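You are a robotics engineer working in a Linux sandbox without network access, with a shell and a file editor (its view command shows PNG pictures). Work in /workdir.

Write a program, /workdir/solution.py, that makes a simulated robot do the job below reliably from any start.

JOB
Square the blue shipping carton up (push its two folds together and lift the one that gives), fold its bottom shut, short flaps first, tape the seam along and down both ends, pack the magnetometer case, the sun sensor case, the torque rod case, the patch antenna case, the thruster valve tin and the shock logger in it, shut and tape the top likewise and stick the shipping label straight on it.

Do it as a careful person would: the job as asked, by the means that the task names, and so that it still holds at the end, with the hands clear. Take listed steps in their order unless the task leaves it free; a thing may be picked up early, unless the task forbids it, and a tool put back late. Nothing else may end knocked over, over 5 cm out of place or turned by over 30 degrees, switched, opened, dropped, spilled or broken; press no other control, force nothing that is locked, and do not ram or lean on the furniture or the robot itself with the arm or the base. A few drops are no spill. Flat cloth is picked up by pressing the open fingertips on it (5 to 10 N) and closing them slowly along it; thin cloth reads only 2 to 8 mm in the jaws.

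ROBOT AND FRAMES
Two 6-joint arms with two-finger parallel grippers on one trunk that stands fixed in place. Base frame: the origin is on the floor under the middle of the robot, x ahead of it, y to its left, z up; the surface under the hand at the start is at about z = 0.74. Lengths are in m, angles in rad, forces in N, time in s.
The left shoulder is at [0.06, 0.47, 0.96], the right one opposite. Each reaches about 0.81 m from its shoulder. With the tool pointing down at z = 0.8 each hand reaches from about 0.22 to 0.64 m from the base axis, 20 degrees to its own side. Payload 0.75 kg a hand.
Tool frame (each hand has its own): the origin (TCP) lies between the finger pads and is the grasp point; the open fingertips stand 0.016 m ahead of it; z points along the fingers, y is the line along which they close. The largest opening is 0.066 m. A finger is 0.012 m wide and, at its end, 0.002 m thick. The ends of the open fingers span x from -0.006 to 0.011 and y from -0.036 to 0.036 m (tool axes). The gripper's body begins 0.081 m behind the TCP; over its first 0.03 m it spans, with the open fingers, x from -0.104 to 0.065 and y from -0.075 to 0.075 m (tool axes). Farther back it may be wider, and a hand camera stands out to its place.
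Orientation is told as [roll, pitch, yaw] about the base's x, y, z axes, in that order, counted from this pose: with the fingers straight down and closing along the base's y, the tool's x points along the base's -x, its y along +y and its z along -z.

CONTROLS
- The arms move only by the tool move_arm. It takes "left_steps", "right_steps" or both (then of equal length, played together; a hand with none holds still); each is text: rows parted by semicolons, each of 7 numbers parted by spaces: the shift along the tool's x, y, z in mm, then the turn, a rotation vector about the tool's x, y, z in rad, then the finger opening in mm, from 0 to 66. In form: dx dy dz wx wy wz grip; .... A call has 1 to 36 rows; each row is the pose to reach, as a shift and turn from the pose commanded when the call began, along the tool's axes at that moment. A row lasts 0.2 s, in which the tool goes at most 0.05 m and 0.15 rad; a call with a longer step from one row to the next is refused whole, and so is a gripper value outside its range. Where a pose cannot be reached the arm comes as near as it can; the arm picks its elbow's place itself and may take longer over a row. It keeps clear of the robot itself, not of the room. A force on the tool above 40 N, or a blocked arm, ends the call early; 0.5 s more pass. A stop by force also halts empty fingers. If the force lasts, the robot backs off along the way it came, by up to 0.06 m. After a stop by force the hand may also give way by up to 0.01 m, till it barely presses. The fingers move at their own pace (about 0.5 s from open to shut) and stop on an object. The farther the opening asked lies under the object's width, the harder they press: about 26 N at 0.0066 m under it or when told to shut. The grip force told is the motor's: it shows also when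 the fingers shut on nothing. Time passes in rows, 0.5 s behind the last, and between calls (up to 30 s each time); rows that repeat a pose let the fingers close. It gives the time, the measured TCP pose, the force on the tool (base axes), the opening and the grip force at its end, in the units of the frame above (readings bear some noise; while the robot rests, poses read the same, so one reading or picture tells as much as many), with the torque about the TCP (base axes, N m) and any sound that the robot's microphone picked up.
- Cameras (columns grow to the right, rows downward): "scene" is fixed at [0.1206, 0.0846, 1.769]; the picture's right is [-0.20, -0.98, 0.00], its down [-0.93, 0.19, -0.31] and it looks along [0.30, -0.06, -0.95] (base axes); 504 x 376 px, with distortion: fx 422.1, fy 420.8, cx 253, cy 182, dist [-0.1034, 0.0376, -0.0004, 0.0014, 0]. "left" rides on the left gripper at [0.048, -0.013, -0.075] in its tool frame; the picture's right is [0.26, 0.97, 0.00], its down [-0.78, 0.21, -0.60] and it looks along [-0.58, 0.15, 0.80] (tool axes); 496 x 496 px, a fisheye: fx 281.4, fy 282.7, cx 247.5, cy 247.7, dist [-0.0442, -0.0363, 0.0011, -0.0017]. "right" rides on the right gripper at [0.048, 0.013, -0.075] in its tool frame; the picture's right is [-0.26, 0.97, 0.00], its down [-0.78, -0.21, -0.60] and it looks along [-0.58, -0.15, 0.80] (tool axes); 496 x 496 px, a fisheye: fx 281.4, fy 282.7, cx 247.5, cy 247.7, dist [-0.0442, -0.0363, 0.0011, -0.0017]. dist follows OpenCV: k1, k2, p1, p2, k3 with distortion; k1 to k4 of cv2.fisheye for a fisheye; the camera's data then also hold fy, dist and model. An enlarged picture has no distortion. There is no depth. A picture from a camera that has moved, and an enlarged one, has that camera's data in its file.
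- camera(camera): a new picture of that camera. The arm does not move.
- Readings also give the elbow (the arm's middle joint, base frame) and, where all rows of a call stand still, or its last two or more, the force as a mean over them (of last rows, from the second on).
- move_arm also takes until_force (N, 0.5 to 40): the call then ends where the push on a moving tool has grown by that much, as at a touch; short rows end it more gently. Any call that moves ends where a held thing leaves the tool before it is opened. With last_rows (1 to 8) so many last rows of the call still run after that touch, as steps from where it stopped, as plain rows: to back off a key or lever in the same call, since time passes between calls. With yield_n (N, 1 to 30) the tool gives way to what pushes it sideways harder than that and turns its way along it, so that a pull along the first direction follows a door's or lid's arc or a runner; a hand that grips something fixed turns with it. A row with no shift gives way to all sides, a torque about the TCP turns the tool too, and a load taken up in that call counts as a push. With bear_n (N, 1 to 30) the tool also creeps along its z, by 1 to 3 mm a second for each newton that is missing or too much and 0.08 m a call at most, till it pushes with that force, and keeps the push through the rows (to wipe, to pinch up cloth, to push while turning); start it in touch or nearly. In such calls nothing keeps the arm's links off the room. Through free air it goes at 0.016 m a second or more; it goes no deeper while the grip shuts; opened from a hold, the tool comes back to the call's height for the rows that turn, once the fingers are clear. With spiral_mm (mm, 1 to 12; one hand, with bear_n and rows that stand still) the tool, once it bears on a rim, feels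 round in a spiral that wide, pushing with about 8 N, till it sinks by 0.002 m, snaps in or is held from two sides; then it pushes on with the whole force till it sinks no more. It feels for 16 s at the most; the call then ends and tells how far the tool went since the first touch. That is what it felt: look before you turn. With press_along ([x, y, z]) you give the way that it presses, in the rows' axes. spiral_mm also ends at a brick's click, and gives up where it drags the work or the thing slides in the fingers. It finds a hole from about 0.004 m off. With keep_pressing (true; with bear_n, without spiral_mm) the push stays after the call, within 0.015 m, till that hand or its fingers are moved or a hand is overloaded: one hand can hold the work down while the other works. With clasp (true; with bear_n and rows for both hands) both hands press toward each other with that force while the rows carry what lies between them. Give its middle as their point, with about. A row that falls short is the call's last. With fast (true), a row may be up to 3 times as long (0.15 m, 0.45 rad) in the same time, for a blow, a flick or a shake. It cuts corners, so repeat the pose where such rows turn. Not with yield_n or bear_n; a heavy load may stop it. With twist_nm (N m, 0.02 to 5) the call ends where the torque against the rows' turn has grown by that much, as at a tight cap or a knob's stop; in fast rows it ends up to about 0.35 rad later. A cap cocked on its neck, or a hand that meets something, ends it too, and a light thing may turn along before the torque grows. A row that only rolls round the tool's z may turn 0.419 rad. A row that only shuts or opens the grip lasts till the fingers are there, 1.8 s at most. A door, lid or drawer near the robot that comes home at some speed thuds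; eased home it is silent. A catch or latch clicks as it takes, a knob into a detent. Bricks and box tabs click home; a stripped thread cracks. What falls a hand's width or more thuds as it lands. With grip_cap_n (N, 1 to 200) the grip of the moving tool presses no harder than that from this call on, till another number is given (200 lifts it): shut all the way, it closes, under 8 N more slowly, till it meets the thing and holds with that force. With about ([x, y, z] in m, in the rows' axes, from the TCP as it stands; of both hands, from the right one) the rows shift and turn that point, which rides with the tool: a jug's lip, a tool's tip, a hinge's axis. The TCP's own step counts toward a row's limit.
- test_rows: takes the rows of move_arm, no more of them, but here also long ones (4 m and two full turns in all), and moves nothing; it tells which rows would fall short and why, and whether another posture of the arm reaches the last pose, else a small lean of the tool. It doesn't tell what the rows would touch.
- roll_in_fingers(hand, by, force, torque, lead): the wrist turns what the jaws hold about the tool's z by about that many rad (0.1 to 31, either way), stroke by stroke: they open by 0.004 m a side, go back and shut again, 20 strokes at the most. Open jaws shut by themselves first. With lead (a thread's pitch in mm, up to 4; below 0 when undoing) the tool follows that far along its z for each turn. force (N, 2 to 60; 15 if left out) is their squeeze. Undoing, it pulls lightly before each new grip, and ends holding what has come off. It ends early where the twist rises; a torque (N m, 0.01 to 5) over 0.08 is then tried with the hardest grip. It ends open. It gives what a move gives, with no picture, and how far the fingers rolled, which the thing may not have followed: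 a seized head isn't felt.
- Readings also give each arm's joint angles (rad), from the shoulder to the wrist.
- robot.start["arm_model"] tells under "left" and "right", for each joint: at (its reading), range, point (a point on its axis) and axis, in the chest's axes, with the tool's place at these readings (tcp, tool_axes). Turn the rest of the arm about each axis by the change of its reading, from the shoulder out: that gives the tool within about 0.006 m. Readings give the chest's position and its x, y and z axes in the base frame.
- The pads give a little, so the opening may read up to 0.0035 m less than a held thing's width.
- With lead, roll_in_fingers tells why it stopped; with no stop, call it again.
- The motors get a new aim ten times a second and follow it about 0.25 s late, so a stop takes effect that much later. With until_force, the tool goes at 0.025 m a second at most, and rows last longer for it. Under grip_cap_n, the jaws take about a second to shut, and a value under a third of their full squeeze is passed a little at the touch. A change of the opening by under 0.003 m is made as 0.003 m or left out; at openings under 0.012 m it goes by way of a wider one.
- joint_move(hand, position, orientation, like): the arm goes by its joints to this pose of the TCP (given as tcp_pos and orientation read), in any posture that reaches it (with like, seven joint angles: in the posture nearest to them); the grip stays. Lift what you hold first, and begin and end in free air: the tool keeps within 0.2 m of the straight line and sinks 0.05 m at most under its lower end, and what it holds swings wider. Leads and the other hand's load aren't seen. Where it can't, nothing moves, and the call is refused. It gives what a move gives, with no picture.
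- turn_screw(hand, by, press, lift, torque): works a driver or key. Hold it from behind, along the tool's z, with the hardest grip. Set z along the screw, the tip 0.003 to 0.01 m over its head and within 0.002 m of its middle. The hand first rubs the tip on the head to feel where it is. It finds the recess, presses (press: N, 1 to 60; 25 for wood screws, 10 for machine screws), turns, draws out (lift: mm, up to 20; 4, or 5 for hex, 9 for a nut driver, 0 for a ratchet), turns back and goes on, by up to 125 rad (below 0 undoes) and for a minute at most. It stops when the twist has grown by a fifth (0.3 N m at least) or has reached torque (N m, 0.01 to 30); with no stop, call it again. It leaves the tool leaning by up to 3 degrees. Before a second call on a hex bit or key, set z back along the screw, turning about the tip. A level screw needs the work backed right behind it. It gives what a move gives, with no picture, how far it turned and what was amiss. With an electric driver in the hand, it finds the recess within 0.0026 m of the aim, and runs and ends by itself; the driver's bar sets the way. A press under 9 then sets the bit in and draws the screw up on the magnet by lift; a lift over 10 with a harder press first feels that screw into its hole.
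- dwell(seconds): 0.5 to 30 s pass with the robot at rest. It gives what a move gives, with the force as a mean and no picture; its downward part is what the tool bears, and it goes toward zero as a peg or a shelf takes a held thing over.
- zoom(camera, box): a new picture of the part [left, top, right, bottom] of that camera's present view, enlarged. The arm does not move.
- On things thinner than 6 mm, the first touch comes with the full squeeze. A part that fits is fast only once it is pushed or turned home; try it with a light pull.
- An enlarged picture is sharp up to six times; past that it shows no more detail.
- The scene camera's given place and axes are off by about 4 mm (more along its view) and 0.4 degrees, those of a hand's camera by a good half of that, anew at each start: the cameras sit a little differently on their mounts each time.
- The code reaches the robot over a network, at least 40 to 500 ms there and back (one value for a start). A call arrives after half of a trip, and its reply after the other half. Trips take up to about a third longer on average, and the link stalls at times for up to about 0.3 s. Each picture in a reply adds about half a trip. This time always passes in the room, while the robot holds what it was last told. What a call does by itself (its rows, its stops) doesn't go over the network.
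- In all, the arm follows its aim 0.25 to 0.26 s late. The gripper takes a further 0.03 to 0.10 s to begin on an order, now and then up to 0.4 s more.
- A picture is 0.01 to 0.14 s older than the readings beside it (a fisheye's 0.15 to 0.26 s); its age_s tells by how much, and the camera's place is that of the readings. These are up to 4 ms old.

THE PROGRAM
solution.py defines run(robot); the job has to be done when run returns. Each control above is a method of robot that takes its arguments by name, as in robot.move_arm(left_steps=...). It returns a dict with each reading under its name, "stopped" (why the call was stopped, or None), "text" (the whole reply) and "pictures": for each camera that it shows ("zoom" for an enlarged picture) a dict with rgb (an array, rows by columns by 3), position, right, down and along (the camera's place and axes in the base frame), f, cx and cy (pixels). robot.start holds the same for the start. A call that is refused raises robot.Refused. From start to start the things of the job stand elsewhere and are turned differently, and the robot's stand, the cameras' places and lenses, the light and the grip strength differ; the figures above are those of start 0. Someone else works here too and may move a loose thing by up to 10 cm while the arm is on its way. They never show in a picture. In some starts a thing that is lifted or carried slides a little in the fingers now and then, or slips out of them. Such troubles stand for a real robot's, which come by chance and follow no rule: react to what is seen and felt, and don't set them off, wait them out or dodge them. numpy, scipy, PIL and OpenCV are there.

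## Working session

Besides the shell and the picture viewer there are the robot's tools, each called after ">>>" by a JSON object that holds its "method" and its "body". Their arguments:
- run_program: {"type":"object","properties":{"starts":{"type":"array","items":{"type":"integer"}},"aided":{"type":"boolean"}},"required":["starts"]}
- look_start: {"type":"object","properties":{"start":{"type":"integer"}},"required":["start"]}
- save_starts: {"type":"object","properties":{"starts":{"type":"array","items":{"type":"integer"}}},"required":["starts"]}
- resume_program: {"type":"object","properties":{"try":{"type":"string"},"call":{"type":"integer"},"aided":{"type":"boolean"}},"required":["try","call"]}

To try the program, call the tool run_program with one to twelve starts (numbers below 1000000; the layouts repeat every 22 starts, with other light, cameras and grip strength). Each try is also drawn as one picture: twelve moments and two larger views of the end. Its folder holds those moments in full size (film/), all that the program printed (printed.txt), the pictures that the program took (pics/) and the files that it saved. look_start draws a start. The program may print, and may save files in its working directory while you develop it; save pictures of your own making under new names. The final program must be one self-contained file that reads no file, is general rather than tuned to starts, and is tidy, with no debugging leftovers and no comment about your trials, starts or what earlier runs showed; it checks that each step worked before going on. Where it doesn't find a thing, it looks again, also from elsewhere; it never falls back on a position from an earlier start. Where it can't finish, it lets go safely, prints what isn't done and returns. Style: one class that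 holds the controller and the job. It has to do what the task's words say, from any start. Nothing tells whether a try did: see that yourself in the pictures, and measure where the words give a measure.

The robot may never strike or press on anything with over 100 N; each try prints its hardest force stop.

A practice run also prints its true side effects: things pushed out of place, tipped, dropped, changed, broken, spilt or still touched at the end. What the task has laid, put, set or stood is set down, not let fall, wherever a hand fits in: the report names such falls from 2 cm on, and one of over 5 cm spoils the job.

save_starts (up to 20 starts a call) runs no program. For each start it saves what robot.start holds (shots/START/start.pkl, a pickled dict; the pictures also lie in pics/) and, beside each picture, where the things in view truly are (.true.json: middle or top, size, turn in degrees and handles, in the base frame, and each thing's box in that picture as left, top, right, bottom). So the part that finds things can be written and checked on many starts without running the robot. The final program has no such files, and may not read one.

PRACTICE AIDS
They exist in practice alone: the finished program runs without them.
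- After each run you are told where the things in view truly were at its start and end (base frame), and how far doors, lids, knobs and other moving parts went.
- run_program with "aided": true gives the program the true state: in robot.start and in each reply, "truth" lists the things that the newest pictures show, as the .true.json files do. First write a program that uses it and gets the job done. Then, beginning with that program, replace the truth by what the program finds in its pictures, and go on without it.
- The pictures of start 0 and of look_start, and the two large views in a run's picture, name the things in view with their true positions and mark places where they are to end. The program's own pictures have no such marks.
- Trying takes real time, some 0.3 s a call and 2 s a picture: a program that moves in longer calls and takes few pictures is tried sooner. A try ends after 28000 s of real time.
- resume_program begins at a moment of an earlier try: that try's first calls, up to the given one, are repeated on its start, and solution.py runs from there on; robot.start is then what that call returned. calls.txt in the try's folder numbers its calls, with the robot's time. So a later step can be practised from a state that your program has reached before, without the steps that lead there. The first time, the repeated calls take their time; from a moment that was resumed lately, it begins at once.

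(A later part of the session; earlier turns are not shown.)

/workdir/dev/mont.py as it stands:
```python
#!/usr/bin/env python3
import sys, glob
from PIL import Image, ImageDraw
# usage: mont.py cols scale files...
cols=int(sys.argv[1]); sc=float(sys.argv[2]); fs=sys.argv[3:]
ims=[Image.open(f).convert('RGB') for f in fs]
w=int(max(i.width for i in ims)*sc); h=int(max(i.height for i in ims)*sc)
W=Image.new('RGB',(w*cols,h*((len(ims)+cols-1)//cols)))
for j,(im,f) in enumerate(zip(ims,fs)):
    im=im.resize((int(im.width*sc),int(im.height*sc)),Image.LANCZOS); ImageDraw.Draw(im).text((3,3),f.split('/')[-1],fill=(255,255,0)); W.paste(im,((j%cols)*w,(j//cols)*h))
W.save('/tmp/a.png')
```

```bash
cd /workdir; cat dev/lib.py; cat dev/flaps.py; cat dev/e10.py
```

```text
import math, pickle, os, json, time
import numpy as np
import cv2
from PIL import Image
from scipy.spatial.transform import Rotation as Rot
np.set_printoptions(precision=3, suppress=True, linewidth=200)
DOWN = np.diag([-1.0, 1.0, -1.0])
HANDS = ('left', 'right')
def V(*a): return np.array(a, float)
def unit(v): return np.asarray(v, float) / np.linalg.norm(v)
def rv(v): return Rot.from_rotvec(v).as_matrix()
def logr(R): return Rot.from_matrix(R).as_rotvec()
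def Rz(a): return rv([0, 0, a])
def Ry(a): return rv([0, a, 0])
def Rx(a): return rv([a, 0, 0])
def from_rpy(o): return Rot.from_euler('xyz', o).as_matrix() @ DOWN
def to_rpy(R): return Rot.from_matrix(R @ DOWN).as_euler('xyz')
rad = math.radians
def frame(z, x=None, y=None):
    z = unit(z)
    if x is not None:
        x = np.asarray(x, float); x = unit(x - z * (x @ z)); y = np.cross(z, x)
    else:
        y = np.asarray(y, float); y = unit(y - z * (y @ z)); x = np.cross(y, z)
    return np.column_stack([x, y, z])

class Base:
    def __init__(s, robot):
        s.r = robot; s.last = robot.start; s.n = 0; s.k = 0
        s.cmd = {h: s.pose(h) for h in HANDS}
        s.grip = {h: 66.0 for h in HANDS}
        s.truth = {}; s.scene = robot.start.get("pictures", {}).get("scene")
        s.note(robot.start)
    def note(s, r):
        if 'left_tcp_pos' in r: s.last = r
        for t in r.get('truth', []) or []: s.truth[t['name'].replace('blue shipping ', '')] = t
        return r
    def call(s, name, **k):
        s.n += 1
        return s.note(getattr(s.r, name)(**k))
    def pose(s, h): return V(*s.last[h + '_tcp_pos']), from_rpy(s.last[h + '_orientation'])
    def show(s, tag=''):
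        o = f"[{s.n}] t={s.last['time']:.1f} {tag}"
        for h in HANDS:
            p, R = s.pose(h); c, C = s.cmd[h]
            o += f" | {h[0]} {p} e{np.round((p-c)*1000).astype(int)} F{np.round(V(*s.last[h+'_force'])).astype(int)} g{s.last[h+'_finger_gap']*1000:.1f}"
        if s.last.get('stopped'): o += ' STOP ' + str(s.last['stopped'])[:90]
        print(o)
    def save(s, name):
        d = {k: v for k, v in s.__dict__.items() if k not in ('r', 'last')}
        pickle.dump(d, open(name + '.pkl', 'wb')); print('checkpoint', name, 'call', s.n)
    def load(s, path):
        s.__dict__.update(pickle.load(open(path, 'rb')))
    def path(s, h, way, n):
        p0, R0 = s.cmd[h]; p1, R1 = way
        w = logr(R0.T @ R1)
        return [(p0 + (p1 - p0) * (i / n), R0 @ rv(w * (i / n))) for i in range(1, n + 1)]
    def play(s, paths, grips=None, **k):
        n = len(next(iter(paths.values())))
        for h, g in (grips or {}).items(): s.grip[h] = g
        for h, P in paths.items():
            q = qread(s.last, h)
            for w in P:
                q = ik(h, w[0], w[1], q)
                if margin(q) < 0.02: raise RuntimeError(f'out of reach {h} {w[0]} {q}')
        for a in range(0, n, 36):
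            args = {}
            for h, P in paths.items():
                p0, R0 = s.cmd[h]
                args[h + '_steps'] = '; '.join(' '.join(f'{v:.4f}' for v in [*(R0.T @ (w[0] - p0) * 1000), *logr(R0.T @ w[1]), w[2] if len(w) > 2 else s.grip[h]]) for w in P[a:a + 36])
            r = s.call('move_arm', **args, **k)
            if r['stopped']:
                for h in paths: s.cmd[h] = s.pose(h)
                return r
            for h, P in paths.items():
                w = P[a:a + 36][-1]; s.cmd[h] = w[:2]
                if len(w) > 2: s.grip[h] = w[2]
        return r
    def go(s, left=None, right=None, step=0.04, turn=0.13, grips=None, hold=0, **k):
        T = {h: w for h, w in (('left', left), ('right', right)) if w is not None}
        T = {h: (V(*w[0]), s.cmd[h][1] if w[1] is None else w[1]) for h, w in T.items()}
        n = max(1, max(math.ceil(max(np.linalg.norm(w[0] - s.cmd[h][0]) / step, np.linalg.norm(logr(s.cmd[h][1].T @ w[1])) / turn)) for h, w in T.items()))
        return s.play({h: s.path(h, w, n) + [w] * hold for h, w in T.items()}, grips, **k)
    def jm(s, h, p, R, branch=None):
        Q = ik_all(h, p, R)
        q = Q[branch] if branch is not None else min(Q, key=lambda q: abs(q[3]) + 10 * (margin(q) < 0.05))
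        k = {'like': [float(v) for v in np.insert(q * SIGN[h], 2, 0)]}
        r = s.call('joint_move', hand=h, position=[float(v) for v in p], orientation=[float(v) for v in to_rpy(R)], **k)
        s.cmd[h] = (V(*p), R) if not r['stopped'] else s.pose(h)
        return r
    def snap(s, cam, name=None, box=None):
        r = s.call('camera', camera=cam) if box is None else s.call('zoom', camera=cam, box=[int(v) for v in box])
        p = r['pictures'][cam if box is None else 'zoom']
        if name: Image.fromarray(p['rgb']).save(name + '.png')
        return p
    def joints(s):
        return {k.replace('carton ', ''): v['now'] for k, v in s.truth.items() if 'now' in v}

# ---- arm kinematics; q = azimuth, shoulder, elbow, forearm roll, wrist bend, tool roll (right-handed for both arms)
SHOULDER = {'left': V(0.06, 0.47, 0.96), 'right': V(0.06, -0.47, 0.96)}
SIGN = {'left': V(-1, 1, 1, -1, 1, -1), 'right': V(1, 1, 1, 1, 1, 1)}
UPPER, FORE, HAND, CRANK = math.hypot(0.3, 0.06), 0.3, 0.1997, math.atan2(0.06, 0.3)
LO = V(-3.054, -1.815, 0.035, -3.054, -1.833, -3.054); HI = V(3.054, 1.222, 3.107, 3.054, 2.199, 3.054)
def chain(h, q):
    A = Rz(q[0]); B = A @ Ry(q[1]); C = B @ Ry(q[2]); D = C @ Rz(q[3]); E = D @ Ry(q[4]); F = E @ Rz(q[5])
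    el = SHOULDER[h] + B @ V(0.06, 0, 0.3); wr = el + C[:, 2] * FORE
    return el, wr, wr + F[:, 2] * HAND, F, [A[:, 2], A[:, 1], A[:, 1], C[:, 2], D[:, 1], E[:, 2]]
def fk(h, q):
    c = chain(h, q); return c[2], c[3]
def jac(h, q):
    el, wr, p, R, ax = chain(h, q); o = [SHOULDER[h], SHOULDER[h], el, wr, wr, wr]
    return np.array([[*np.cross(a, p - b), *a] for a, b in zip(ax, o)]).T
def wrap(a): return (np.asarray(a) + math.pi) % (2 * math.pi) - math.pi
def ik_all(h, p, R):
    w = np.asarray(p) - R[:, 2] * HAND - SHOULDER[h]; d = np.linalg.norm(w)
    if d > UPPER + FORE - 0.002 or d < 0.05: return []
    q0 = math.atan2(w[1], w[0]); a = math.atan2(math.hypot(w[0], w[1]), w[2])
    b = math.acos((UPPER ** 2 + d * d - FORE ** 2) / (2 * UPPER * d)); e = math.pi - math.acos((UPPER ** 2 + FORE ** 2 - d * d) / (2 * UPPER * FORE))
    q1 = a - b - CRANK; q2 = e + CRANK
    M = (Rz(q0) @ Ry(q1 + q2)).T @ R
    q4 = math.acos(np.clip(M[2, 2], -1, 1)); q3 = math.atan2(M[1, 2], M[0, 2]); q5 = math.atan2(M[2, 1], -M[2, 0])
    return [V(q0, q1, q2, q3, q4, q5), V(q0, q1, q2, wrap(q3 + math.pi), -q4, wrap(q5 + math.pi))]
def ik(h, p, R, near=None):
    Q = ik_all(h, p, R)
    if near is None: near = V(0, 0, 1.5, 0, 1.4, 0)
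    Q = [near + wrap(q - near) for q in Q]
    return min(Q, key=lambda q: np.abs(q - near).sum()) if Q else None
def margin(q): return -9 if q is None else float(np.minimum(q - LO, HI - q).min())
def qread(r, h): return np.delete(V(*r[h + '_joint angles']), 2) * SIGN[h]

def project(c, P):
    P = np.atleast_2d(np.asarray(P, float)) - c['position']
    x, y, z = P @ c['right'], P @ c['down'], P @ c['along']
    m = c.get('model'); d = c.get('dist')
    if m == 'fisheye':
        r = np.hypot(x, y) + 1e-12; t = np.arctan2(r, z); k = t * (1 + d[0] * t**2 + d[1] * t**4 + d[2] * t**6 + d[3] * t**8) / r
        u, v = x * k, y * k
    else:
        u, v = x / z, y / z
        if m == 'radial':
            r2 = u * u + v * v; k = 1 + d[0] * r2 + d[1] * r2**2 + d[4] * r2**3
            u, v = u * k + 2 * d[2] * u * v + d[3] * (r2 + 2 * u * u), v * k + d[2] * (r2 + 2 * v * v) + 2 * d[3] * u * v
    return np.column_stack([c['cx'] + c['f'] * u, c['cy'] + c.get('fy', c['f']) * v])
def rays(c, uv):
    uv = np.atleast_2d(np.asarray(uv, float)); m = c.get('model'); d = c.get('dist')
    u, v = (uv[:, 0] - c['cx']) / c['f'], (uv[:, 1] - c['cy']) / c.get('fy', c['f']); w = np.ones_like(u)
    if m == 'fisheye':
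        r = np.hypot(u, v) + 1e-12; t = r.copy()
        for _ in range(12): t = np.minimum(r / (1 + d[0] * t**2 + d[1] * t**4 + d[2] * t**6 + d[3] * t**8), 1.4)
        u, v, w = u / r * np.sin(t), v / r * np.sin(t), np.cos(t)
    elif m == 'radial':
        u, v = cv2.undistortPoints(np.column_stack([u, v])[:, None], np.eye(3), np.asarray(d))[:, 0].T
    D = np.outer(u, c['right']) + np.outer(v, c['down']) + np.outer(w, c['along'])
    return D / np.linalg.norm(D, axis=1)[:, None]
def onplane(c, uv, z):
    D = rays(c, uv); return c['position'] + D * ((z - c['position'][2]) / D[:, 2])[:, None]
def boxat(c, p, r):
    u = project(c, p)[0]; k = c['f'] * r / np.linalg.norm(np.asarray(p) - c['position'])
    H, W = c['rgb'].shape[:2]
    return [max(0, u[0] - k * W / H), max(0, u[1] - k), min(W - 1, u[0] + k * W / H), min(H - 1, u[1] + k)]
def settle(s, tol=0.002, tries=3, gain=1.0, **T):
    for _ in range(tries):
        G = {}
        for h, (p, R) in T.items():
            a, A = s.pose(h); c, C = s.cmd[h]
            if np.linalg.norm(p - a) > tol: G[h] = (c + gain * (p - a), rv(0.7 * logr(R @ A.T)) @ C)
        if not G: break
        s.go(**G)
Base.settle = settle
def view(s, name, p, r=0.25): return s.snap('scene', name, boxat(s.scene, p, r))
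Base.view = view
UP = V(0, 0, 1)
def at(tip, R): return (np.asarray(tip, float) - 0.016 * R[:, 2], R)
def tip(s, h):
    p, R = s.pose(h); return p + 0.016 * R[:, 2]
Base.tip = tip
def state(s, tag=''):
    c = s.truth.get('carton'); print(tag, 'carton', c['centre'], c['yaw'], c['tilt'], ' '.join(''.join(w[0] for w in k.split()) + f'={v:.0f}' for k, v in s.joints().items()))
def state_old(s, tag=''):
    c = s.truth.get('carton'); print(tag, 'carton', c['centre'], c['yaw'], c['tilt'], s.joints())
Base.state = state
def handcam(s, h):
    p, R = s.pose(h); g = 1 if h == 'right' else -1
    return dict(position=p + R @ V(0.048, 0.013 * g, -0.075), right=R @ unit([-0.26 * g, 0.966, 0]), down=R @ unit([-0.776, -0.208 * g, -0.595]), along=R @ unit([-0.575, -0.154 * g, 0.803]),
                f=281.4, fy=282.7, cx=247.5, cy=247.7, dist=[-0.0442, -0.0363, 0.0011, -0.0017], model='fisheye', rgb=np.zeros((496, 496)))
def hview(s, h, name, p, r): return s.snap(h, name, boxat(handcam(s, h), p, r))
Base.hview = hview
def ortho(pic, C, ex, z, sx, sy, res=0.0005):
    ey = np.cross(UP, ex); X, Y = np.meshgrid(np.arange(-sx, sx, res), np.arange(sy, -sy, -res))
    P = V(C[0], C[1], z) + X[..., None] * ex + Y[..., None] * ey
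    uv = project(pic, P.reshape(-1, 3)).reshape(*X.shape, 2).astype(np.float32)
    im = cv2.remap(pic['rgb'], uv[..., 0], uv[..., 1], cv2.INTER_CUBIC)
    for x in np.arange(-0.3, 0.3, 0.02):
        for y in np.arange(-0.3, 0.3, 0.02):
            cv2.circle(im, (int(round((x + sx) / res)), int(round((sy - y) / res))), 3 if abs(x) + abs(y) < 1e-6 else 1, (0, 255, 0), -1)
    return im
def hor(a): return V(math.cos(a), math.sin(a), 0)
def slerp(A, B, t): return A @ rv(logr(A.T @ B) * t)
def fine(s, h, keys, step=0.03, turn=0.12):
    pass
def track(s, fn, n, hands=HANDS, **k):
    return s.play({h: [fn(h, i / n) for i in range(1, n + 1)] for h in hands}, **k)
Base.track = track
def parts(s, keys=('wall',)):
    for k, v in s.truth.items():
        if any(q in k for q in keys): print('  ', k, v.get('centre', v.get('top')), v.get('now'), v.get('pivot'), v.get('axis'))
Base.parts = parts
def high(h, p, R, z):
    p = V(p[0], p[1], max(z, p[2])); d = SHOULDER[h] - p; d[2] = 0
    for k in np.arange(0, 0.3, 0.01):
        if margin(ik(h, p + unit(d) * k, R)) > 0.03 and np.linalg.norm(p + unit(d) * k - R[:, 2] * HAND - SHOULDER[h]) < 0.59: return p + unit(d) * k
    return p
def travel(s, h, p, R, z=1.08, branch=None, g=None):
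    c, C = s.cmd[h]
    if c[2] < z - 0.01: s.go(**{h: (high(h, c, C, z), C)})
    s.jm(h, high(h, p, R, z), R, branch); s.go(**{h: (p, R)}, grips=None if g is None else {h: g})
Base.travel = travel
def pinch(s, h, tipP, R, g=50):
    w = at(tipP - R[:, 2] * 0.055, R); s.travel(h, *w, g=g); s.settle(**{h: w})
    s.go(**{h: (s.cmd[h][0] + R[:, 2] * 0.055, R)}); s.go(**{h: s.cmd[h]}, grips={h: 0}, hold=3)
def press(s, h, mm):
    p = s.cmd[h][0].copy(); p[2] = s.pose(h)[0][2] - mm / 1000; s.go(**{h: (p, None)}, step=0.01)
def unpinch(s, h):
    p = s.cmd[h][0].copy(); p[2] = s.pose(h)[0][2] + 0.003; s.go(**{h: (p, None)}); s.go(**{h: (p, None)}, grips={h: 40}, hold=2)
    s.go(**{h: (p - s.cmd[h][1][:, 2] * 0.07, None)})
def rep(s, name=None, C=V(0.38, -0.02, 0.9), r=0.2): s.view(name, C, r); s.state(f"{s.last['time']:.0f}"); return s.joints()
Base.pinch = pinch; Base.press = press; Base.unpinch = unpinch; Base.rep = rep
def fold_short(s, h, H, n, dbg=None):
    sg = 1 if h == 'right' else -1
    def W(phi, r, out=0, g=66):
        t = rad(np.interp(phi, [0, 60, 120], [42, 32, 29])); f = rad(phi); R = frame(n * math.sin(t) - UP * math.cos(t), y=sg * n)
        d = n * math.sin(f) + UP * math.cos(f); m = -n * math.cos(f) + UP * math.sin(f)
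        return (*at(H + d * r + m * (0.003 + out) - sg * R[:, 1] * g / 2000, R), g)
    w = W(0, 0.062, 0.04)[:2]; s.travel(h, *w, g=66); s.settle(**{h: w}); off = (s.cmd[h][0] - w[0]) * 0.5
    def O(w): return (w[0] + off, *w[1:])
    s.go(**{h: O(W(0, 0.062))[:2]}, step=0.012)
    s.play({h: [O(W(f, np.interp(f, [0, 50, 85, 130], [0.062, 0.062, 0.044, 0.04]))) for f in range(5, 131, 5)]}); s.show(); s.rep()
    s.play({h: [O(W(130 + 21 * t, 0.04, 0, 66 - 40 * t)) for t in np.linspace(0.2, 1, 5)]}); s.show(); s.rep(dbg)
    s.call('dwell', seconds=8); s.rep()
    s.play({h: [O(W(151 - 21 * t, 0.04, 0, 26 + 40 * t)) for t in np.linspace(0.25, 1, 4)] + [O(W(f, 0.04)) for f in range(120, 59, -10)]})
    s.go(**{h: (s.cmd[h][0] + UP * 0.04 - n * 0.04, None)}); s.rep()
def fold_long(s, h, H, n, u, lean, g):
    def W(phi, r, out=0):
        t = rad(np.interp(phi, [0, 90], [35, 15])); f = rad(phi); z = (n * math.sin(t) - UP * math.cos(t)) * math.cos(rad(lean)) - u * math.sin(rad(lean))
        R = frame(z, x=u) if h == 'left' else frame(z, x=-n)
        d = n * math.sin(f) + UP * math.cos(f); m = -n * math.cos(f) + UP * math.sin(f)
        return at(H + d * r + m * (0.004 + out), R)
    w = W(0, 0.06, 0.04); s.travel(h, *w, g=g); s.settle(**{h: w}); off = s.cmd[h][0] - w[0]; s.go(**{h: W(0, 0.06)}, step=0.01)
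    for a, b in ((0, 45), (45, 90)):
        s.track(lambda h, t: (lambda w: (w[0] + off * 0.5, w[1]))(W(a + (b - a) * t, 0.064 - 0.008 * (a + (b - a) * t) / 90)), 11, [h]); s.show(); s.rep(f'{h}{b}')
    s.press(h, 10); s.show(); s.rep()
Base.fold_short = fold_short; Base.fold_long = fold_long
def run(robot):
    s = Base(robot); s.load('/workdir/runs/030_start2/d2.pkl')
    C=V(0.382,-0.027,0.923); ex=V(0,-1,0); eb=np.cross(UP,ex)
    s.fold_short('right',C+ex*0.122,-ex,'a')
    s.pinch('right',C-eb*0.087+ex*0.04+UP*0.058,frame(-UP-ex*0.15,x=-ex)); s.press('right',10); s.unpinch('left')
    s.fold_short('left',C-ex*0.122,ex,'b'); s.save('d4')
    s.pinch('left',C+eb*0.087-ex*0.05+UP*0.058,frame(-UP+ex*0.45,x=-ex)); s.press('right',-4); s.press('left',-4); s.show()
    c0=dict(s.cmd); C1=V(0.39,-0.03,0.923)
    def Y(h,t): Q=Rz(rad(55)*t); return C+(C1-C)*t+Q@(c0[h][0]-C),Q@c0[h][1]
    s.track(Y,14); s.press('right',10); s.unpinch('left'); s.show(); s.rep('d'); s.parts(); s.save('d5')
```

>>> {"method": "resume_program", "body": {"try": "030_start2", "call": 83, "aided": true}}

```text
start 2: the program ran to its end; ended at 224 s after 55 calls; force stops 0; side effects: ship carton front bottom is still touched; picture: runs/033_start2/film.png
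truly, at the start (base frame, m): blue shipping carton middle [0.418, 0.073, 0.742], turned -103.0 degrees; magnetometer case middle [0.372, 0.307, 0.754], turned 64.0 degrees; blue shipping carton inside top [0.374, 0.083, 0.828], turned -103.0 degrees; sun sensor case middle [0.615, 0.26, 0.753], turned -177.0 degrees; torque rod case middle [0.668, 0.43, 0.754], turned -19.0 degrees; patch antenna case middle [0.534, 0.288, 0.751], turned 175.0 degrees; thruster valve tin middle [0.454, 0.323, 0.756], turned -95.0 degrees; shock logger middle [0.411, 0.509, 0.75], turned -163.0 degrees; shipping label middle [0.696, -0.345, 0.815], turned -66.0 degrees; blue shipping carton back bottom flap middle [0.288, -0.072, 0.752], turned to 0.0 degrees (shut 90.0, open 0.0); blue shipping carton back wall middle [0.38, -0.093, 0.752], turned to 178.0 degrees (shut 90.0, open 0.0); blue shipping carton front bottom flap middle [0.326, 0.094, 0.742], turned to 0.0 degrees (shut 90.0, open 0.0); blue shipping carton left bottom flap middle [0.338, 0.127, 0.749], turned to 0.0 degrees (shut 90.0, open 0.0); blue shipping carton back top flap middle [0.471, -0.114, 0.752], turned to 0.0 degrees (shut 90.0, open 0.0); blue shipping carton left wall middle [0.426, 0.107, 0.749], turned to 2.0 degrees (shut 90.0, open 0.0); blue shipping carton front top flap middle [0.509, 0.052, 0.742], turned to 0.0 degrees (shut 90.0, open 0.0)
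truly, at the end (base frame, m): blue shipping carton middle [0.337, -0.105, 0.876], turned -36.0 degrees; magnetometer case middle [0.372, 0.307, 0.754], turned 64.0 degrees; blue shipping carton inside top [0.388, -0.035, 0.921], turned -36.0 degrees; sun sensor case middle [0.615, 0.26, 0.753], turned -177.0 degrees; torque rod case middle [0.668, 0.43, 0.754], turned -19.0 degrees; patch antenna case middle [0.534, 0.288, 0.751], turned 175.0 degrees; thruster valve tin middle [0.454, 0.323, 0.756], turned -95.0 degrees; shock logger middle [0.411, 0.509, 0.75], turned -163.0 degrees; shipping label middle [0.696, -0.345, 0.815], turned -66.0 degrees; blue shipping carton front bottom flap middle [0.338, -0.104, 0.97], turned to 2.0 degrees (shut 90.0, open 0.0); blue shipping carton back bottom flap middle [0.44, 0.036, 0.97], turned to -1.1 degrees (shut 90.0, open 0.0); blue shipping carton right bottom flap middle [0.452, -0.081, 0.922], turned to 91.4 degrees (shut 90.0, open 0.0); blue shipping carton left bottom flap middle [0.324, 0.011, 0.928], turned to 84.0 degrees (shut 90.0, open 0.0); blue shipping carton right wall middle [0.487, -0.106, 0.876], turned to 89.6 degrees (shut 90.0, open 0.0); blue shipping carton back wall middle [0.439, 0.035, 0.876], turned to 90.4 degrees (shut 90.0, open 0.0); blue shipping carton left wall middle [0.289, 0.037, 0.876], turned to 89.6 degrees (shut 90.0, open 0.0)
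truly, parts that move: blue shipping carton back bottom flap turns from 90 (shut) to 0 (open) degrees: 0 at the start, -3.7 to 0 on the way, -1.1 at the end; blue shipping carton back wall turns from 90 (shut) to 0 (open) degrees: 178 at the start, 89.1 to 178 on the way, 90.4 at the end; blue shipping carton front bottom flap turns from 90 (shut) to 0 (open) degrees: 0 at the start, 0 to 2.3 on the way, 2 at the end; blue shipping carton left bottom flap turns from 90 (shut) to 0 (open) degrees: 0 at the start, -4.9 to 139.2 on the way, 84 at the end; blue shipping carton back top flap turns from 90 (shut) to 0 (open) degrees: 0 at the start, 0 to 0 on the way, 0 at the end; blue shipping carton left wall turns from 90 (shut) to 0 (open) degrees: 2 at the start, 2 to 90.9 on the way, 89.6 at the end; blue shipping carton front top flap turns from 90 (shut) to 0 (open) degrees: 0 at the start, 0 to 0 on the way, 0 at the end; blue shipping carton right bottom flap turns from 90 (shut) to 0 (open) degrees: -0 at the start, -0 to 151.8 on the way, 91.4 at the end
[87] t=146.8  | l [0.378 0.1   1.003] e[-2 -2 14] F[-1 -1 20] g2.4 | r [ 0.381 -0.149  0.901] e[-1  4  4] F[3 5 4] g66.0
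147 carton [0.296, -0.027, 0.876] -90.0 90 lw=89 rw=89 bw=91 ltf=0 rbf=124 lbf=-4 bbf=-1 btf=1 rtf=0 fbf=0 ftf=1
[89] t=148.7  | l [0.378 0.1   1.003] e[-2 -2 14] F[-1  0 19] g2.4 | r [ 0.38  -0.147  0.897] e[-2 -1  0] F[-4 -1  4] g26.7
149 carton [0.295, -0.029, 0.876] -90.0 90 lw=90 rw=90 bw=90 ltf=0 rbf=152 lbf=-5 bbf=-1 btf=1 rtf=0 fbf=0 ftf=1
158 carton [0.295, -0.029, 0.876] -90.0 90 lw=90 rw=90 bw=90 ltf=0 rbf=152 lbf=-5 bbf=-1 btf=1 rtf=0 fbf=0 ftf=1
162 carton [0.295, -0.029, 0.876] -90.0 90 lw=90 rw=90 bw=90 ltf=0 rbf=92 lbf=-5 bbf=-1 btf=1 rtf=0 fbf=0 ftf=1
[114] t=189.4  | l [0.383 0.092 0.907] e[ 0 -5  6] F[ 2 -6  7] g66.0 | r [ 0.293 -0.071  1.015] e[ 0  0 10] F[-1 -2 18] g2.4
189 carton [0.295, -0.029, 0.876] -90.0 90 lw=90 rw=91 bw=90 ltf=0 rbf=91 lbf=98 bbf=-1 btf=1 rtf=0 fbf=1 ftf=1
[116] t=191.2  | l [0.382 0.093 0.9  ] e[-1  3  0] F[-6  7  6] g26.7 | r [ 0.292 -0.071  1.015] e[-1  0 10] F[ 1  0 15] g2.4
191 carton [0.294, -0.028, 0.876] -90.0 90 lw=91 rw=91 bw=89 ltf=-0 rbf=91 lbf=139 bbf=-1 btf=1 rtf=0 fbf=0 ftf=1
200 carton [0.294, -0.028, 0.876] -90.0 90 lw=91 rw=91 bw=89 ltf=-0 rbf=91 lbf=139 bbf=-1 btf=1 rtf=0 fbf=0 ftf=1
204 carton [0.294, -0.028, 0.876] -90.0 90 lw=91 rw=91 bw=89 ltf=-0 rbf=91 lbf=84 bbf=-1 btf=1 rtf=0 fbf=0 ftf=1
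checkpoint d4 call 122
[132] t=216.1  | l [0.469 0.03  1.005] e[ 2  1 -4] F[ 5 -3 11] g2.5 | r [ 0.291 -0.071  1.016] e[-2  0 -4] F[-3 -4  0] g2.4
[137] t=224.0  | l [0.37  0.087 1.053] e[  0  -1 -23] F[ 0  1 -2] g39.6 | r [ 0.376 -0.127  1.014] e[ 0  2 10] F[ 3  2 20] g2.4
224 carton [0.337, -0.105, 0.876] -36.0 90 lw=90 rw=90 bw=90 ltf=-0 rbf=91 lbf=84 bbf=-1 btf=1 rtf=0 fbf=2 ftf=1
   carton left wall [0.289, 0.037, 0.876] 89.6 [0.341, 0.104, 0.877] [0.0, 0.0, 1.0]
   carton right wall [0.487, -0.106, 0.876] 89.6 [0.435, -0.174, 0.876] [0.0, 0.0, 1.0]
   carton back wall [0.439, 0.035, 0.876] 90.4 [0.535, -0.037, 0.876] [0.0, 0.0, 1.0]
checkpoint d5 call 138
```

```bash
cd /workdir; cat dev/e11.py; cat dev/mk.sh dev/last.sh; cat dev/dry.py; ls runs/033_start2
```

```text
def run(robot):
    s = Base(robot); s.load('/workdir/runs/031_start2/d5.pkl')
    C=V(0.3835,-0.032,0.927); ex=hor(rad(-36)); eb=np.cross(UP,ex); u=-ex
    def W(h,phi,r,out=0):
        n,al,lean=(-eb,0.06,35) if h=='left' else (eb,-0.04,0)
        t=rad(np.interp(phi,[0,90],[35,15])); f=rad(phi); z=(n*math.sin(t)-UP*math.cos(t))*math.cos(rad(lean))-u*math.sin(rad(lean))
        R=frame(z,x=u) if h=='left' else frame(z,x=-n)
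        d=n*math.sin(f)+UP*math.cos(f); m=-n*math.cos(f)+UP*math.sin(f)
        return at(C-n*0.087+u*al+d*r+m*(0.004+out),R)
    def fold(h,g):
        w=W(h,0,0.06,0.04); s.travel(h,*w,g=g); s.settle(**{h:w}); off=s.cmd[h][0]-w[0]; s.go(**{h:W(h,0,0.06)},step=0.01)
        for a,b in((0,45),(45,90)):
            s.track(lambda h,t:(lambda w:(w[0]+off*0.5,w[1]))(W(h,a+(b-a)*t,0.06-0.008*(a+(b-a)*t)/90)),11,[h]); s.show(); s.rep(f'{h}{b}')
        s.press(h,10); s.show(); s.rep()
    fold('left',0); s.unpinch('right'); fold('right',30); s.save('d6')
    z=-UP*math.cos(rad(40))-u*math.sin(rad(40)); R=frame(z,x=u); p0,R0=s.cmd['left']; t0=p0+R0[:,2]*0.016
    t1=C+u*0.06; t1[2]=t0[2]
    def S(h,t):
        Q=slerp(R0,R,t*t); return (*at(t0+(t1-t0)*t+UP*0.033*t*abs(Q[2,1]),Q),66*t)
    s.track(S,8,['left']); s.show(); s.go(right=(s.cmd['right'][0]+UP*0.1-eb*0.08,None)); s.show(); s.rep('s'); s.save('d7')
#!/bin/bash
cd /workdir/dev; cat lib.py "$@" > ../solution.py
#!/bin/bash
# montage of the named pictures of the newest run
cd /workdir; rm -f /tmp/a.png; date; d=$(ls -d runs/* | tail -1); echo $d; dev/mont.py ${1:-3} ${2:-1} $(ls $d/*.png | grep -v film.png)
#!/usr/bin/env python3
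# dry run of solution.py on an ideal robot: only checks reach and row sizes
import sys, pickle, json, os, runpy, numpy as np
st=int(sys.argv[1]); M=runpy.run_path('/workdir/solution.py'); globals().update({k:v for k,v in M.items() if not k.startswith('__')})
class Refused(Exception): pass
class R:
    Refused=Refused
    def __init__(s):
        s.start=pickle.load(open(f'/workdir/shots/{st}/start.pkl','rb')); s.start=dict(s.start)
        s.tr=json.load(open(f'/workdir/shots/{st}/pics/000_scene.true.json'))
        if isinstance(s.tr,dict): s.tr=s.tr['things']
        if st==2: s.tr.append({'name': 'red tape gun', 'centre': [0.442, -0.338, 0.769], 'yaw': 5.0, 'tilt': 0})
        s.start['truth']=s.tr
        s.P={h:(V(*s.start[h+'_tcp_pos']),from_rpy(s.start[h+'_orientation'])) for h in HANDS}; s.q={h:qread(s.start,h) for h in HANDS}; s.t=0; s.g={h:0.066 for h in HANDS}
        if len(sys.argv)>2:
            d=pickle.load(open(sys.argv[2],'rb')); s.P=dict(d['cmd']); s.tr=[]; s.start['truth']=[]
            s.q={h:ik(h,*s.P[h]) for h in HANDS}; s.start.update(s.rep())
    def rep(s):
        r={k:v for k,v in s.start.items() if k!='pictures'}; r['stopped']=None; r['time']=s.t; r['text']=''
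        for h in HANDS:
            r[h+'_tcp_pos']=list(s.P[h][0]); r[h+'_orientation']=list(to_rpy(s.P[h][1])); r[h+'_joint angles']=list(np.insert(s.q[h]*SIGN[h],2,0)); r[h+'_finger_gap']=s.g[h]
        return r
    def move_arm(s,**k):
        for h in HANDS:
            if h+'_steps' not in k: continue
            p0,R0=s.P[h]; rows=[np.array(r.split(),float) for r in k[h+'_steps'].split(';')]
            for r in rows:
                p,Rr=p0+R0@r[:3]/1000,R0@rv(r[3:6]); a,A=s.P[h]; f=3 if k.get('fast') else 1
                if np.linalg.norm(p-a)>0.0501*f or np.linalg.norm(logr(A.T@Rr))>0.1501*f: print('ROW TOO LONG',h,p-a,np.linalg.norm(logr(A.T@Rr)))
                q=ik(h,p,Rr,s.q[h])
                if np.abs(q-s.q[h]).max()>0.6: print('JUMP',h,s.q[h],q)
                s.P[h]=(p,Rr); s.q[h]=q; s.g[h]=r[6]/1000
        s.t+=0.2*len(rows)+0.7; return s.rep()
    def joint_move(s,hand,position,orientation,like=None):
        s.P[hand]=(V(*position),from_rpy(orientation)); s.q[hand]=ik(hand,*s.P[hand],None if like is None else np.delete(V(*like),2)*SIGN[hand]); return s.rep()
    def dwell(s,seconds): s.t+=seconds; return s.rep()
    def camera(s,camera): return dict(s.rep(),pictures=s.start['pictures'])
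    def zoom(s,camera,box): return dict(s.rep(),pictures={'zoom':s.start['pictures'][camera]})
os.makedirs('/tmp/dry',exist_ok=True); os.chdir('/tmp/dry'); r=R(); M['run'](r); print('dry ok',r.t)
a.png
b.png
calls.txt
d.png
d4.pkl
d5.pkl
film
film.png
pics
printed.txt
solution.py
```

View /workdir/runs/033_start2/film.png

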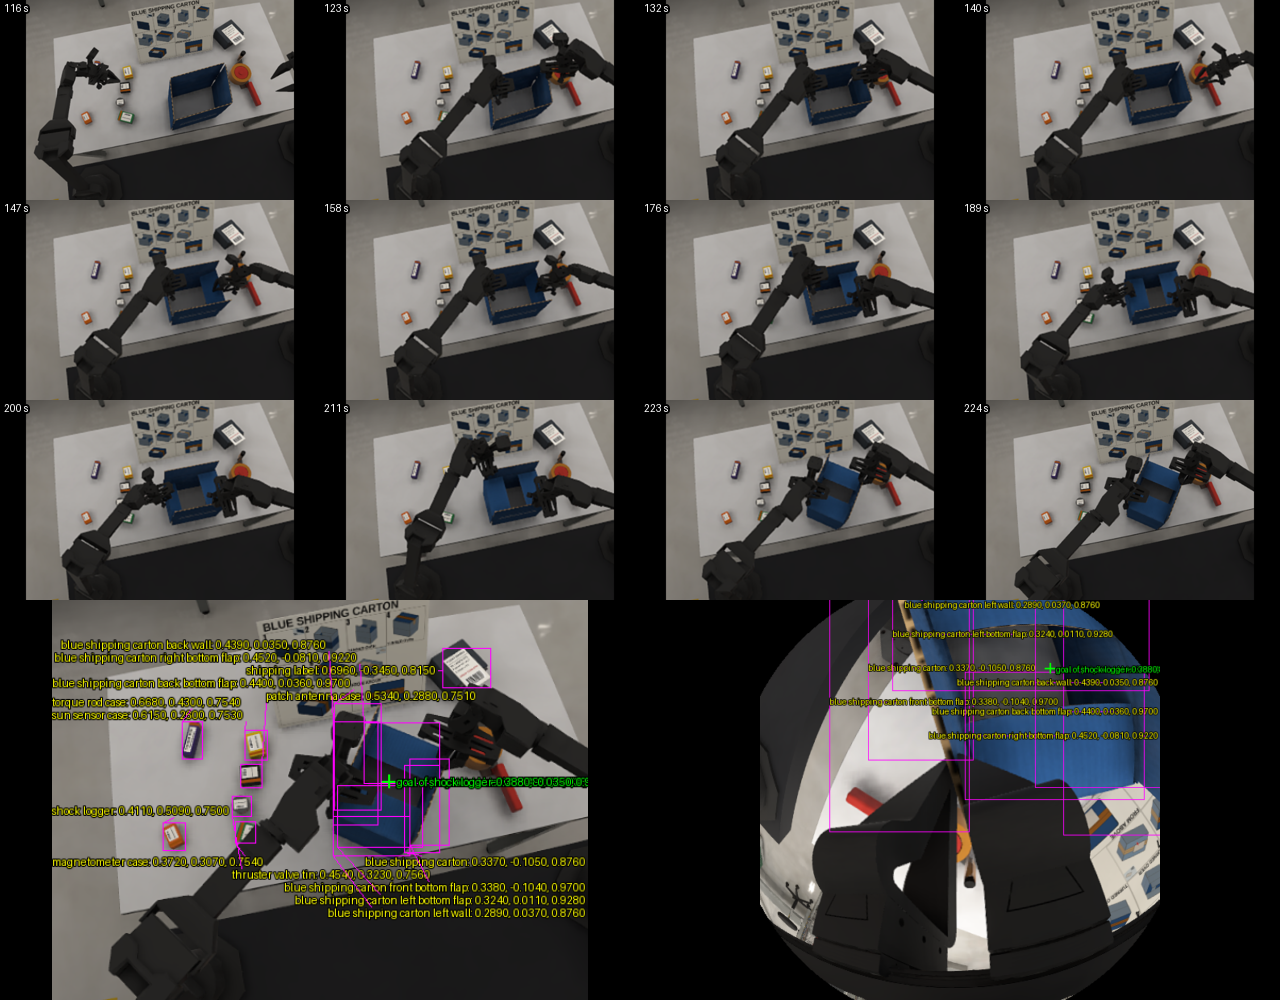

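```bash
cd /workdir/dev; sed -i "s#runs/031_start2/d5.pkl#runs/033_start2/d5.pkl#; s#C=V(0.3835,-0.032,0.927)#C=V(0.388,-0.035,0.927)#" e11.py; ./mk.sh flaps.py e11.py; ./dry.py 2 /workdir/runs/033_start2/d5.pkl | tail -3
```

```text
26 carton [0.337, -0.105, 0.876] -36.0 90 lw=90 rw=90 bw=90 ltf=-0 rbf=91 lbf=84 bbf=-1 btf=1 rtf=0 fbf=2 ftf=1
checkpoint d7 call 162
dry ok 26.499999999999996
```

>>> {"method": "resume_program", "body": {"try": "033_start2", "call": 138, "aided": true}}

```text
start 2: the program ran to its end; ended at 259 s after 27 calls; force stops 0; side effects: ship carton back bottom is still touched; picture: runs/034_start2/film.png
truly, at the start (base frame, m): blue shipping carton middle [0.418, 0.073, 0.742], turned -103.0 degrees; magnetometer case middle [0.372, 0.307, 0.754], turned 64.0 degrees; blue shipping carton inside top [0.374, 0.083, 0.828], turned -103.0 degrees; sun sensor case middle [0.615, 0.26, 0.753], turned -177.0 degrees; torque rod case middle [0.668, 0.43, 0.754], turned -19.0 degrees; patch antenna case middle [0.534, 0.288, 0.751], turned 175.0 degrees; thruster valve tin middle [0.454, 0.323, 0.756], turned -95.0 degrees; shock logger middle [0.411, 0.509, 0.75], turned -163.0 degrees; shipping label middle [0.696, -0.345, 0.815], turned -66.0 degrees; blue shipping carton back bottom flap middle [0.288, -0.072, 0.752], turned to 0.0 degrees (shut 90.0, open 0.0); blue shipping carton back wall middle [0.38, -0.093, 0.752], turned to 178.0 degrees (shut 90.0, open 0.0); blue shipping carton front bottom flap middle [0.326, 0.094, 0.742], turned to 0.0 degrees (shut 90.0, open 0.0); blue shipping carton left bottom flap middle [0.338, 0.127, 0.749], turned to 0.0 degrees (shut 90.0, open 0.0); blue shipping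 carton back top flap middle [0.471, -0.114, 0.752], turned to 0.0 degrees (shut 90.0, open 0.0); blue shipping carton left wall middle [0.426, 0.107, 0.749], turned to 2.0 degrees (shut 90.0, open 0.0); blue shipping carton front top flap middle [0.509, 0.052, 0.742], turned to 0.0 degrees (shut 90.0, open 0.0)
truly, at the end (base frame, m): blue shipping carton middle [0.337, -0.197, 0.876], turned -5.0 degrees; magnetometer case middle [0.372, 0.307, 0.754], turned 64.0 degrees; blue shipping carton inside top [0.344, -0.111, 0.921], turned -5.0 degrees; sun sensor case middle [0.615, 0.26, 0.753], turned -177.0 degrees; torque rod case middle [0.668, 0.43, 0.754], turned -19.0 degrees; patch antenna case middle [0.534, 0.288, 0.751], turned 175.0 degrees; thruster valve tin middle [0.454, 0.323, 0.756], turned -95.0 degrees; shock logger middle [0.411, 0.509, 0.75], turned -163.0 degrees; shipping label middle [0.696, -0.345, 0.815], turned -66.0 degrees; blue shipping carton back bottom flap middle [0.357, -0.035, 0.969], turned to 13.6 degrees (shut 90.0, open 0.0); blue shipping carton front bottom flap middle [0.34, -0.164, 0.954], turned to 50.7 degrees (shut 90.0, open 0.0); blue shipping carton back wall middle [0.358, -0.025, 0.876], turned to 92.3 degrees (shut 90.0, open 0.0); blue shipping carton right bottom flap middle [0.426, -0.116, 0.923], turned to 90.7 degrees (shut 90.0, open 0.0); blue shipping carton left bottom flap middle [0.269, -0.107, 0.924], turned to 89.5 degrees (shut 90.0, open 0.0); blue shipping carton left wall middle [0.226, -0.101, 0.876], turned to 87.7 degrees (shut 90.0, open 0.0); blue shipping carton back top flap middle [0.358, -0.024, 0.783], turned to -1.3 degrees (shut 90.0, open 0.0)
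truly, parts that move: blue shipping carton back bottom flap turns from 90 (shut) to 0 (open) degrees: 0 at the start, -3.7 to 36.8 on the way, 13.6 at the end; blue shipping carton back wall turns from 90 (shut) to 0 (open) degrees: 178 at the start, 88.2 to 178 on the way, 92.3 at the end; blue shipping carton front bottom flap turns from 90 (shut) to 0 (open) degrees: 0 at the start, 0 to 90.3 on the way, 50.7 at the end; blue shipping carton left bottom flap turns from 90 (shut) to 0 (open) degrees: 0 at the start, -4.9 to 139.2 on the way, 89.5 at the end; blue shipping carton back top flap turns from 90 (shut) to 0 (open) degrees: 0 at the start, -1.3 to 1 on the way, -1.3 at the end; blue shipping carton left wall turns from 90 (shut) to 0 (open) degrees: 2 at the start, 2 to 91 on the way, 87.7 at the end; blue shipping carton front top flap turns from 90 (shut) to 0 (open) degrees: 0 at the start, 0 to 0 on the way, 0 at the end; blue shipping carton right bottom flap turns from 90 (shut) to 0 (open) degrees: 1 at the start, 1 to 151.8 on the way, 90.7 at the end
[142] t=231.8  | l [0.374 0.061 0.981] e[ 9 11  0] F[ 1 10  5] g0.0 | r [ 0.375 -0.128  1.013] e[0 0 9] F[ 0 -2 19] g2.7
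232 carton [0.333, -0.11, 0.876] -35.0 90 lw=88 rw=88 bw=92 ltf=-0 rbf=91 lbf=84 bbf=18 btf=1 rtf=0 fbf=5 ftf=1
[144] t=235.0  | l [0.372 0.049 0.956] e[18 12 13] F[ 4 14 13] g0.0 | r [ 0.374 -0.13   1.011] e[-2 -2  7] F[-5 -6 14] g3.7
235 carton [0.327, -0.119, 0.876] -34.0 90 lw=89 rw=89 bw=91 ltf=-0 rbf=91 lbf=84 bbf=37 btf=1 rtf=0 fbf=12 ftf=1
[146] t=236.2  | l [0.372 0.048 0.956] e[17 11 10] F[ 3 13 10] g0.0 | r [ 0.373 -0.13   1.011] e[-2 -2  7] F[-4 -7 15] g3.7
236 carton [0.327, -0.119, 0.875] -34.0 90 lw=89 rw=89 bw=91 ltf=-0 rbf=91 lbf=84 bbf=37 btf=1 rtf=0 fbf=12 ftf=1
[157] t=250.0  | l [0.355 0.038 0.941] e[ 0  2 -5] F[0 2 1] g0.0 | r [ 0.386 -0.108  0.984] e[-1 -6 -5] F[-4 -7  1] g30.4
250 carton [0.347, -0.146, 0.876] -19.0 90 lw=91 rw=91 bw=89 ltf=-0 rbf=91 lbf=87 bbf=16 btf=1 rtf=0 fbf=58 ftf=1
[159] t=253.2  | l [0.356 0.039 0.941] e[ 1  2 -5] F[0 2 2] g0.0 | r [ 0.397 -0.092  0.949] e[-1 -4 -2] F[-6 -8  4] g30.4
253 carton [0.355, -0.145, 0.876] -17.0 90 lw=91 rw=91 bw=89 ltf=-0 rbf=91 lbf=90 bbf=16 btf=1 rtf=0 fbf=89 ftf=1
[161] t=254.6  | l [0.357 0.041 0.94 ] e[ 3  4 -6] F[-1  6  3] g0.0 | r [ 0.398 -0.089  0.949] e[ 1 -1  9] F[-2 -3 18] g30.5
255 carton [0.356, -0.143, 0.876] -17.0 90 lw=91 rw=91 bw=89 ltf=-0 rbf=91 lbf=90 bbf=16 btf=1 rtf=0 fbf=90 ftf=1
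checkpoint d6 call 162
[163] t=257.1  | l [0.342 0.018 0.944] e[11 12 -2] F[ 2 14  6] g64.5 | r [ 0.403 -0.094  0.948] e[ 6 -6  8] F[-1 -5 14] g30.9
[164] t=258.5  | l [0.327 0.006 0.944] e[-4  0 -1] F[-3  4  4] g65.8 | r [ 0.351 -0.147  1.025] e[  1   5 -14] F[4 5 2] g30.5
258 carton [0.337, -0.197, 0.876] -5.0 90 lw=88 rw=89 bw=92 ltf=-0 rbf=91 lbf=90 bbf=14 btf=-1 rtf=0 fbf=51 ftf=1
checkpoint d7 call 165
```

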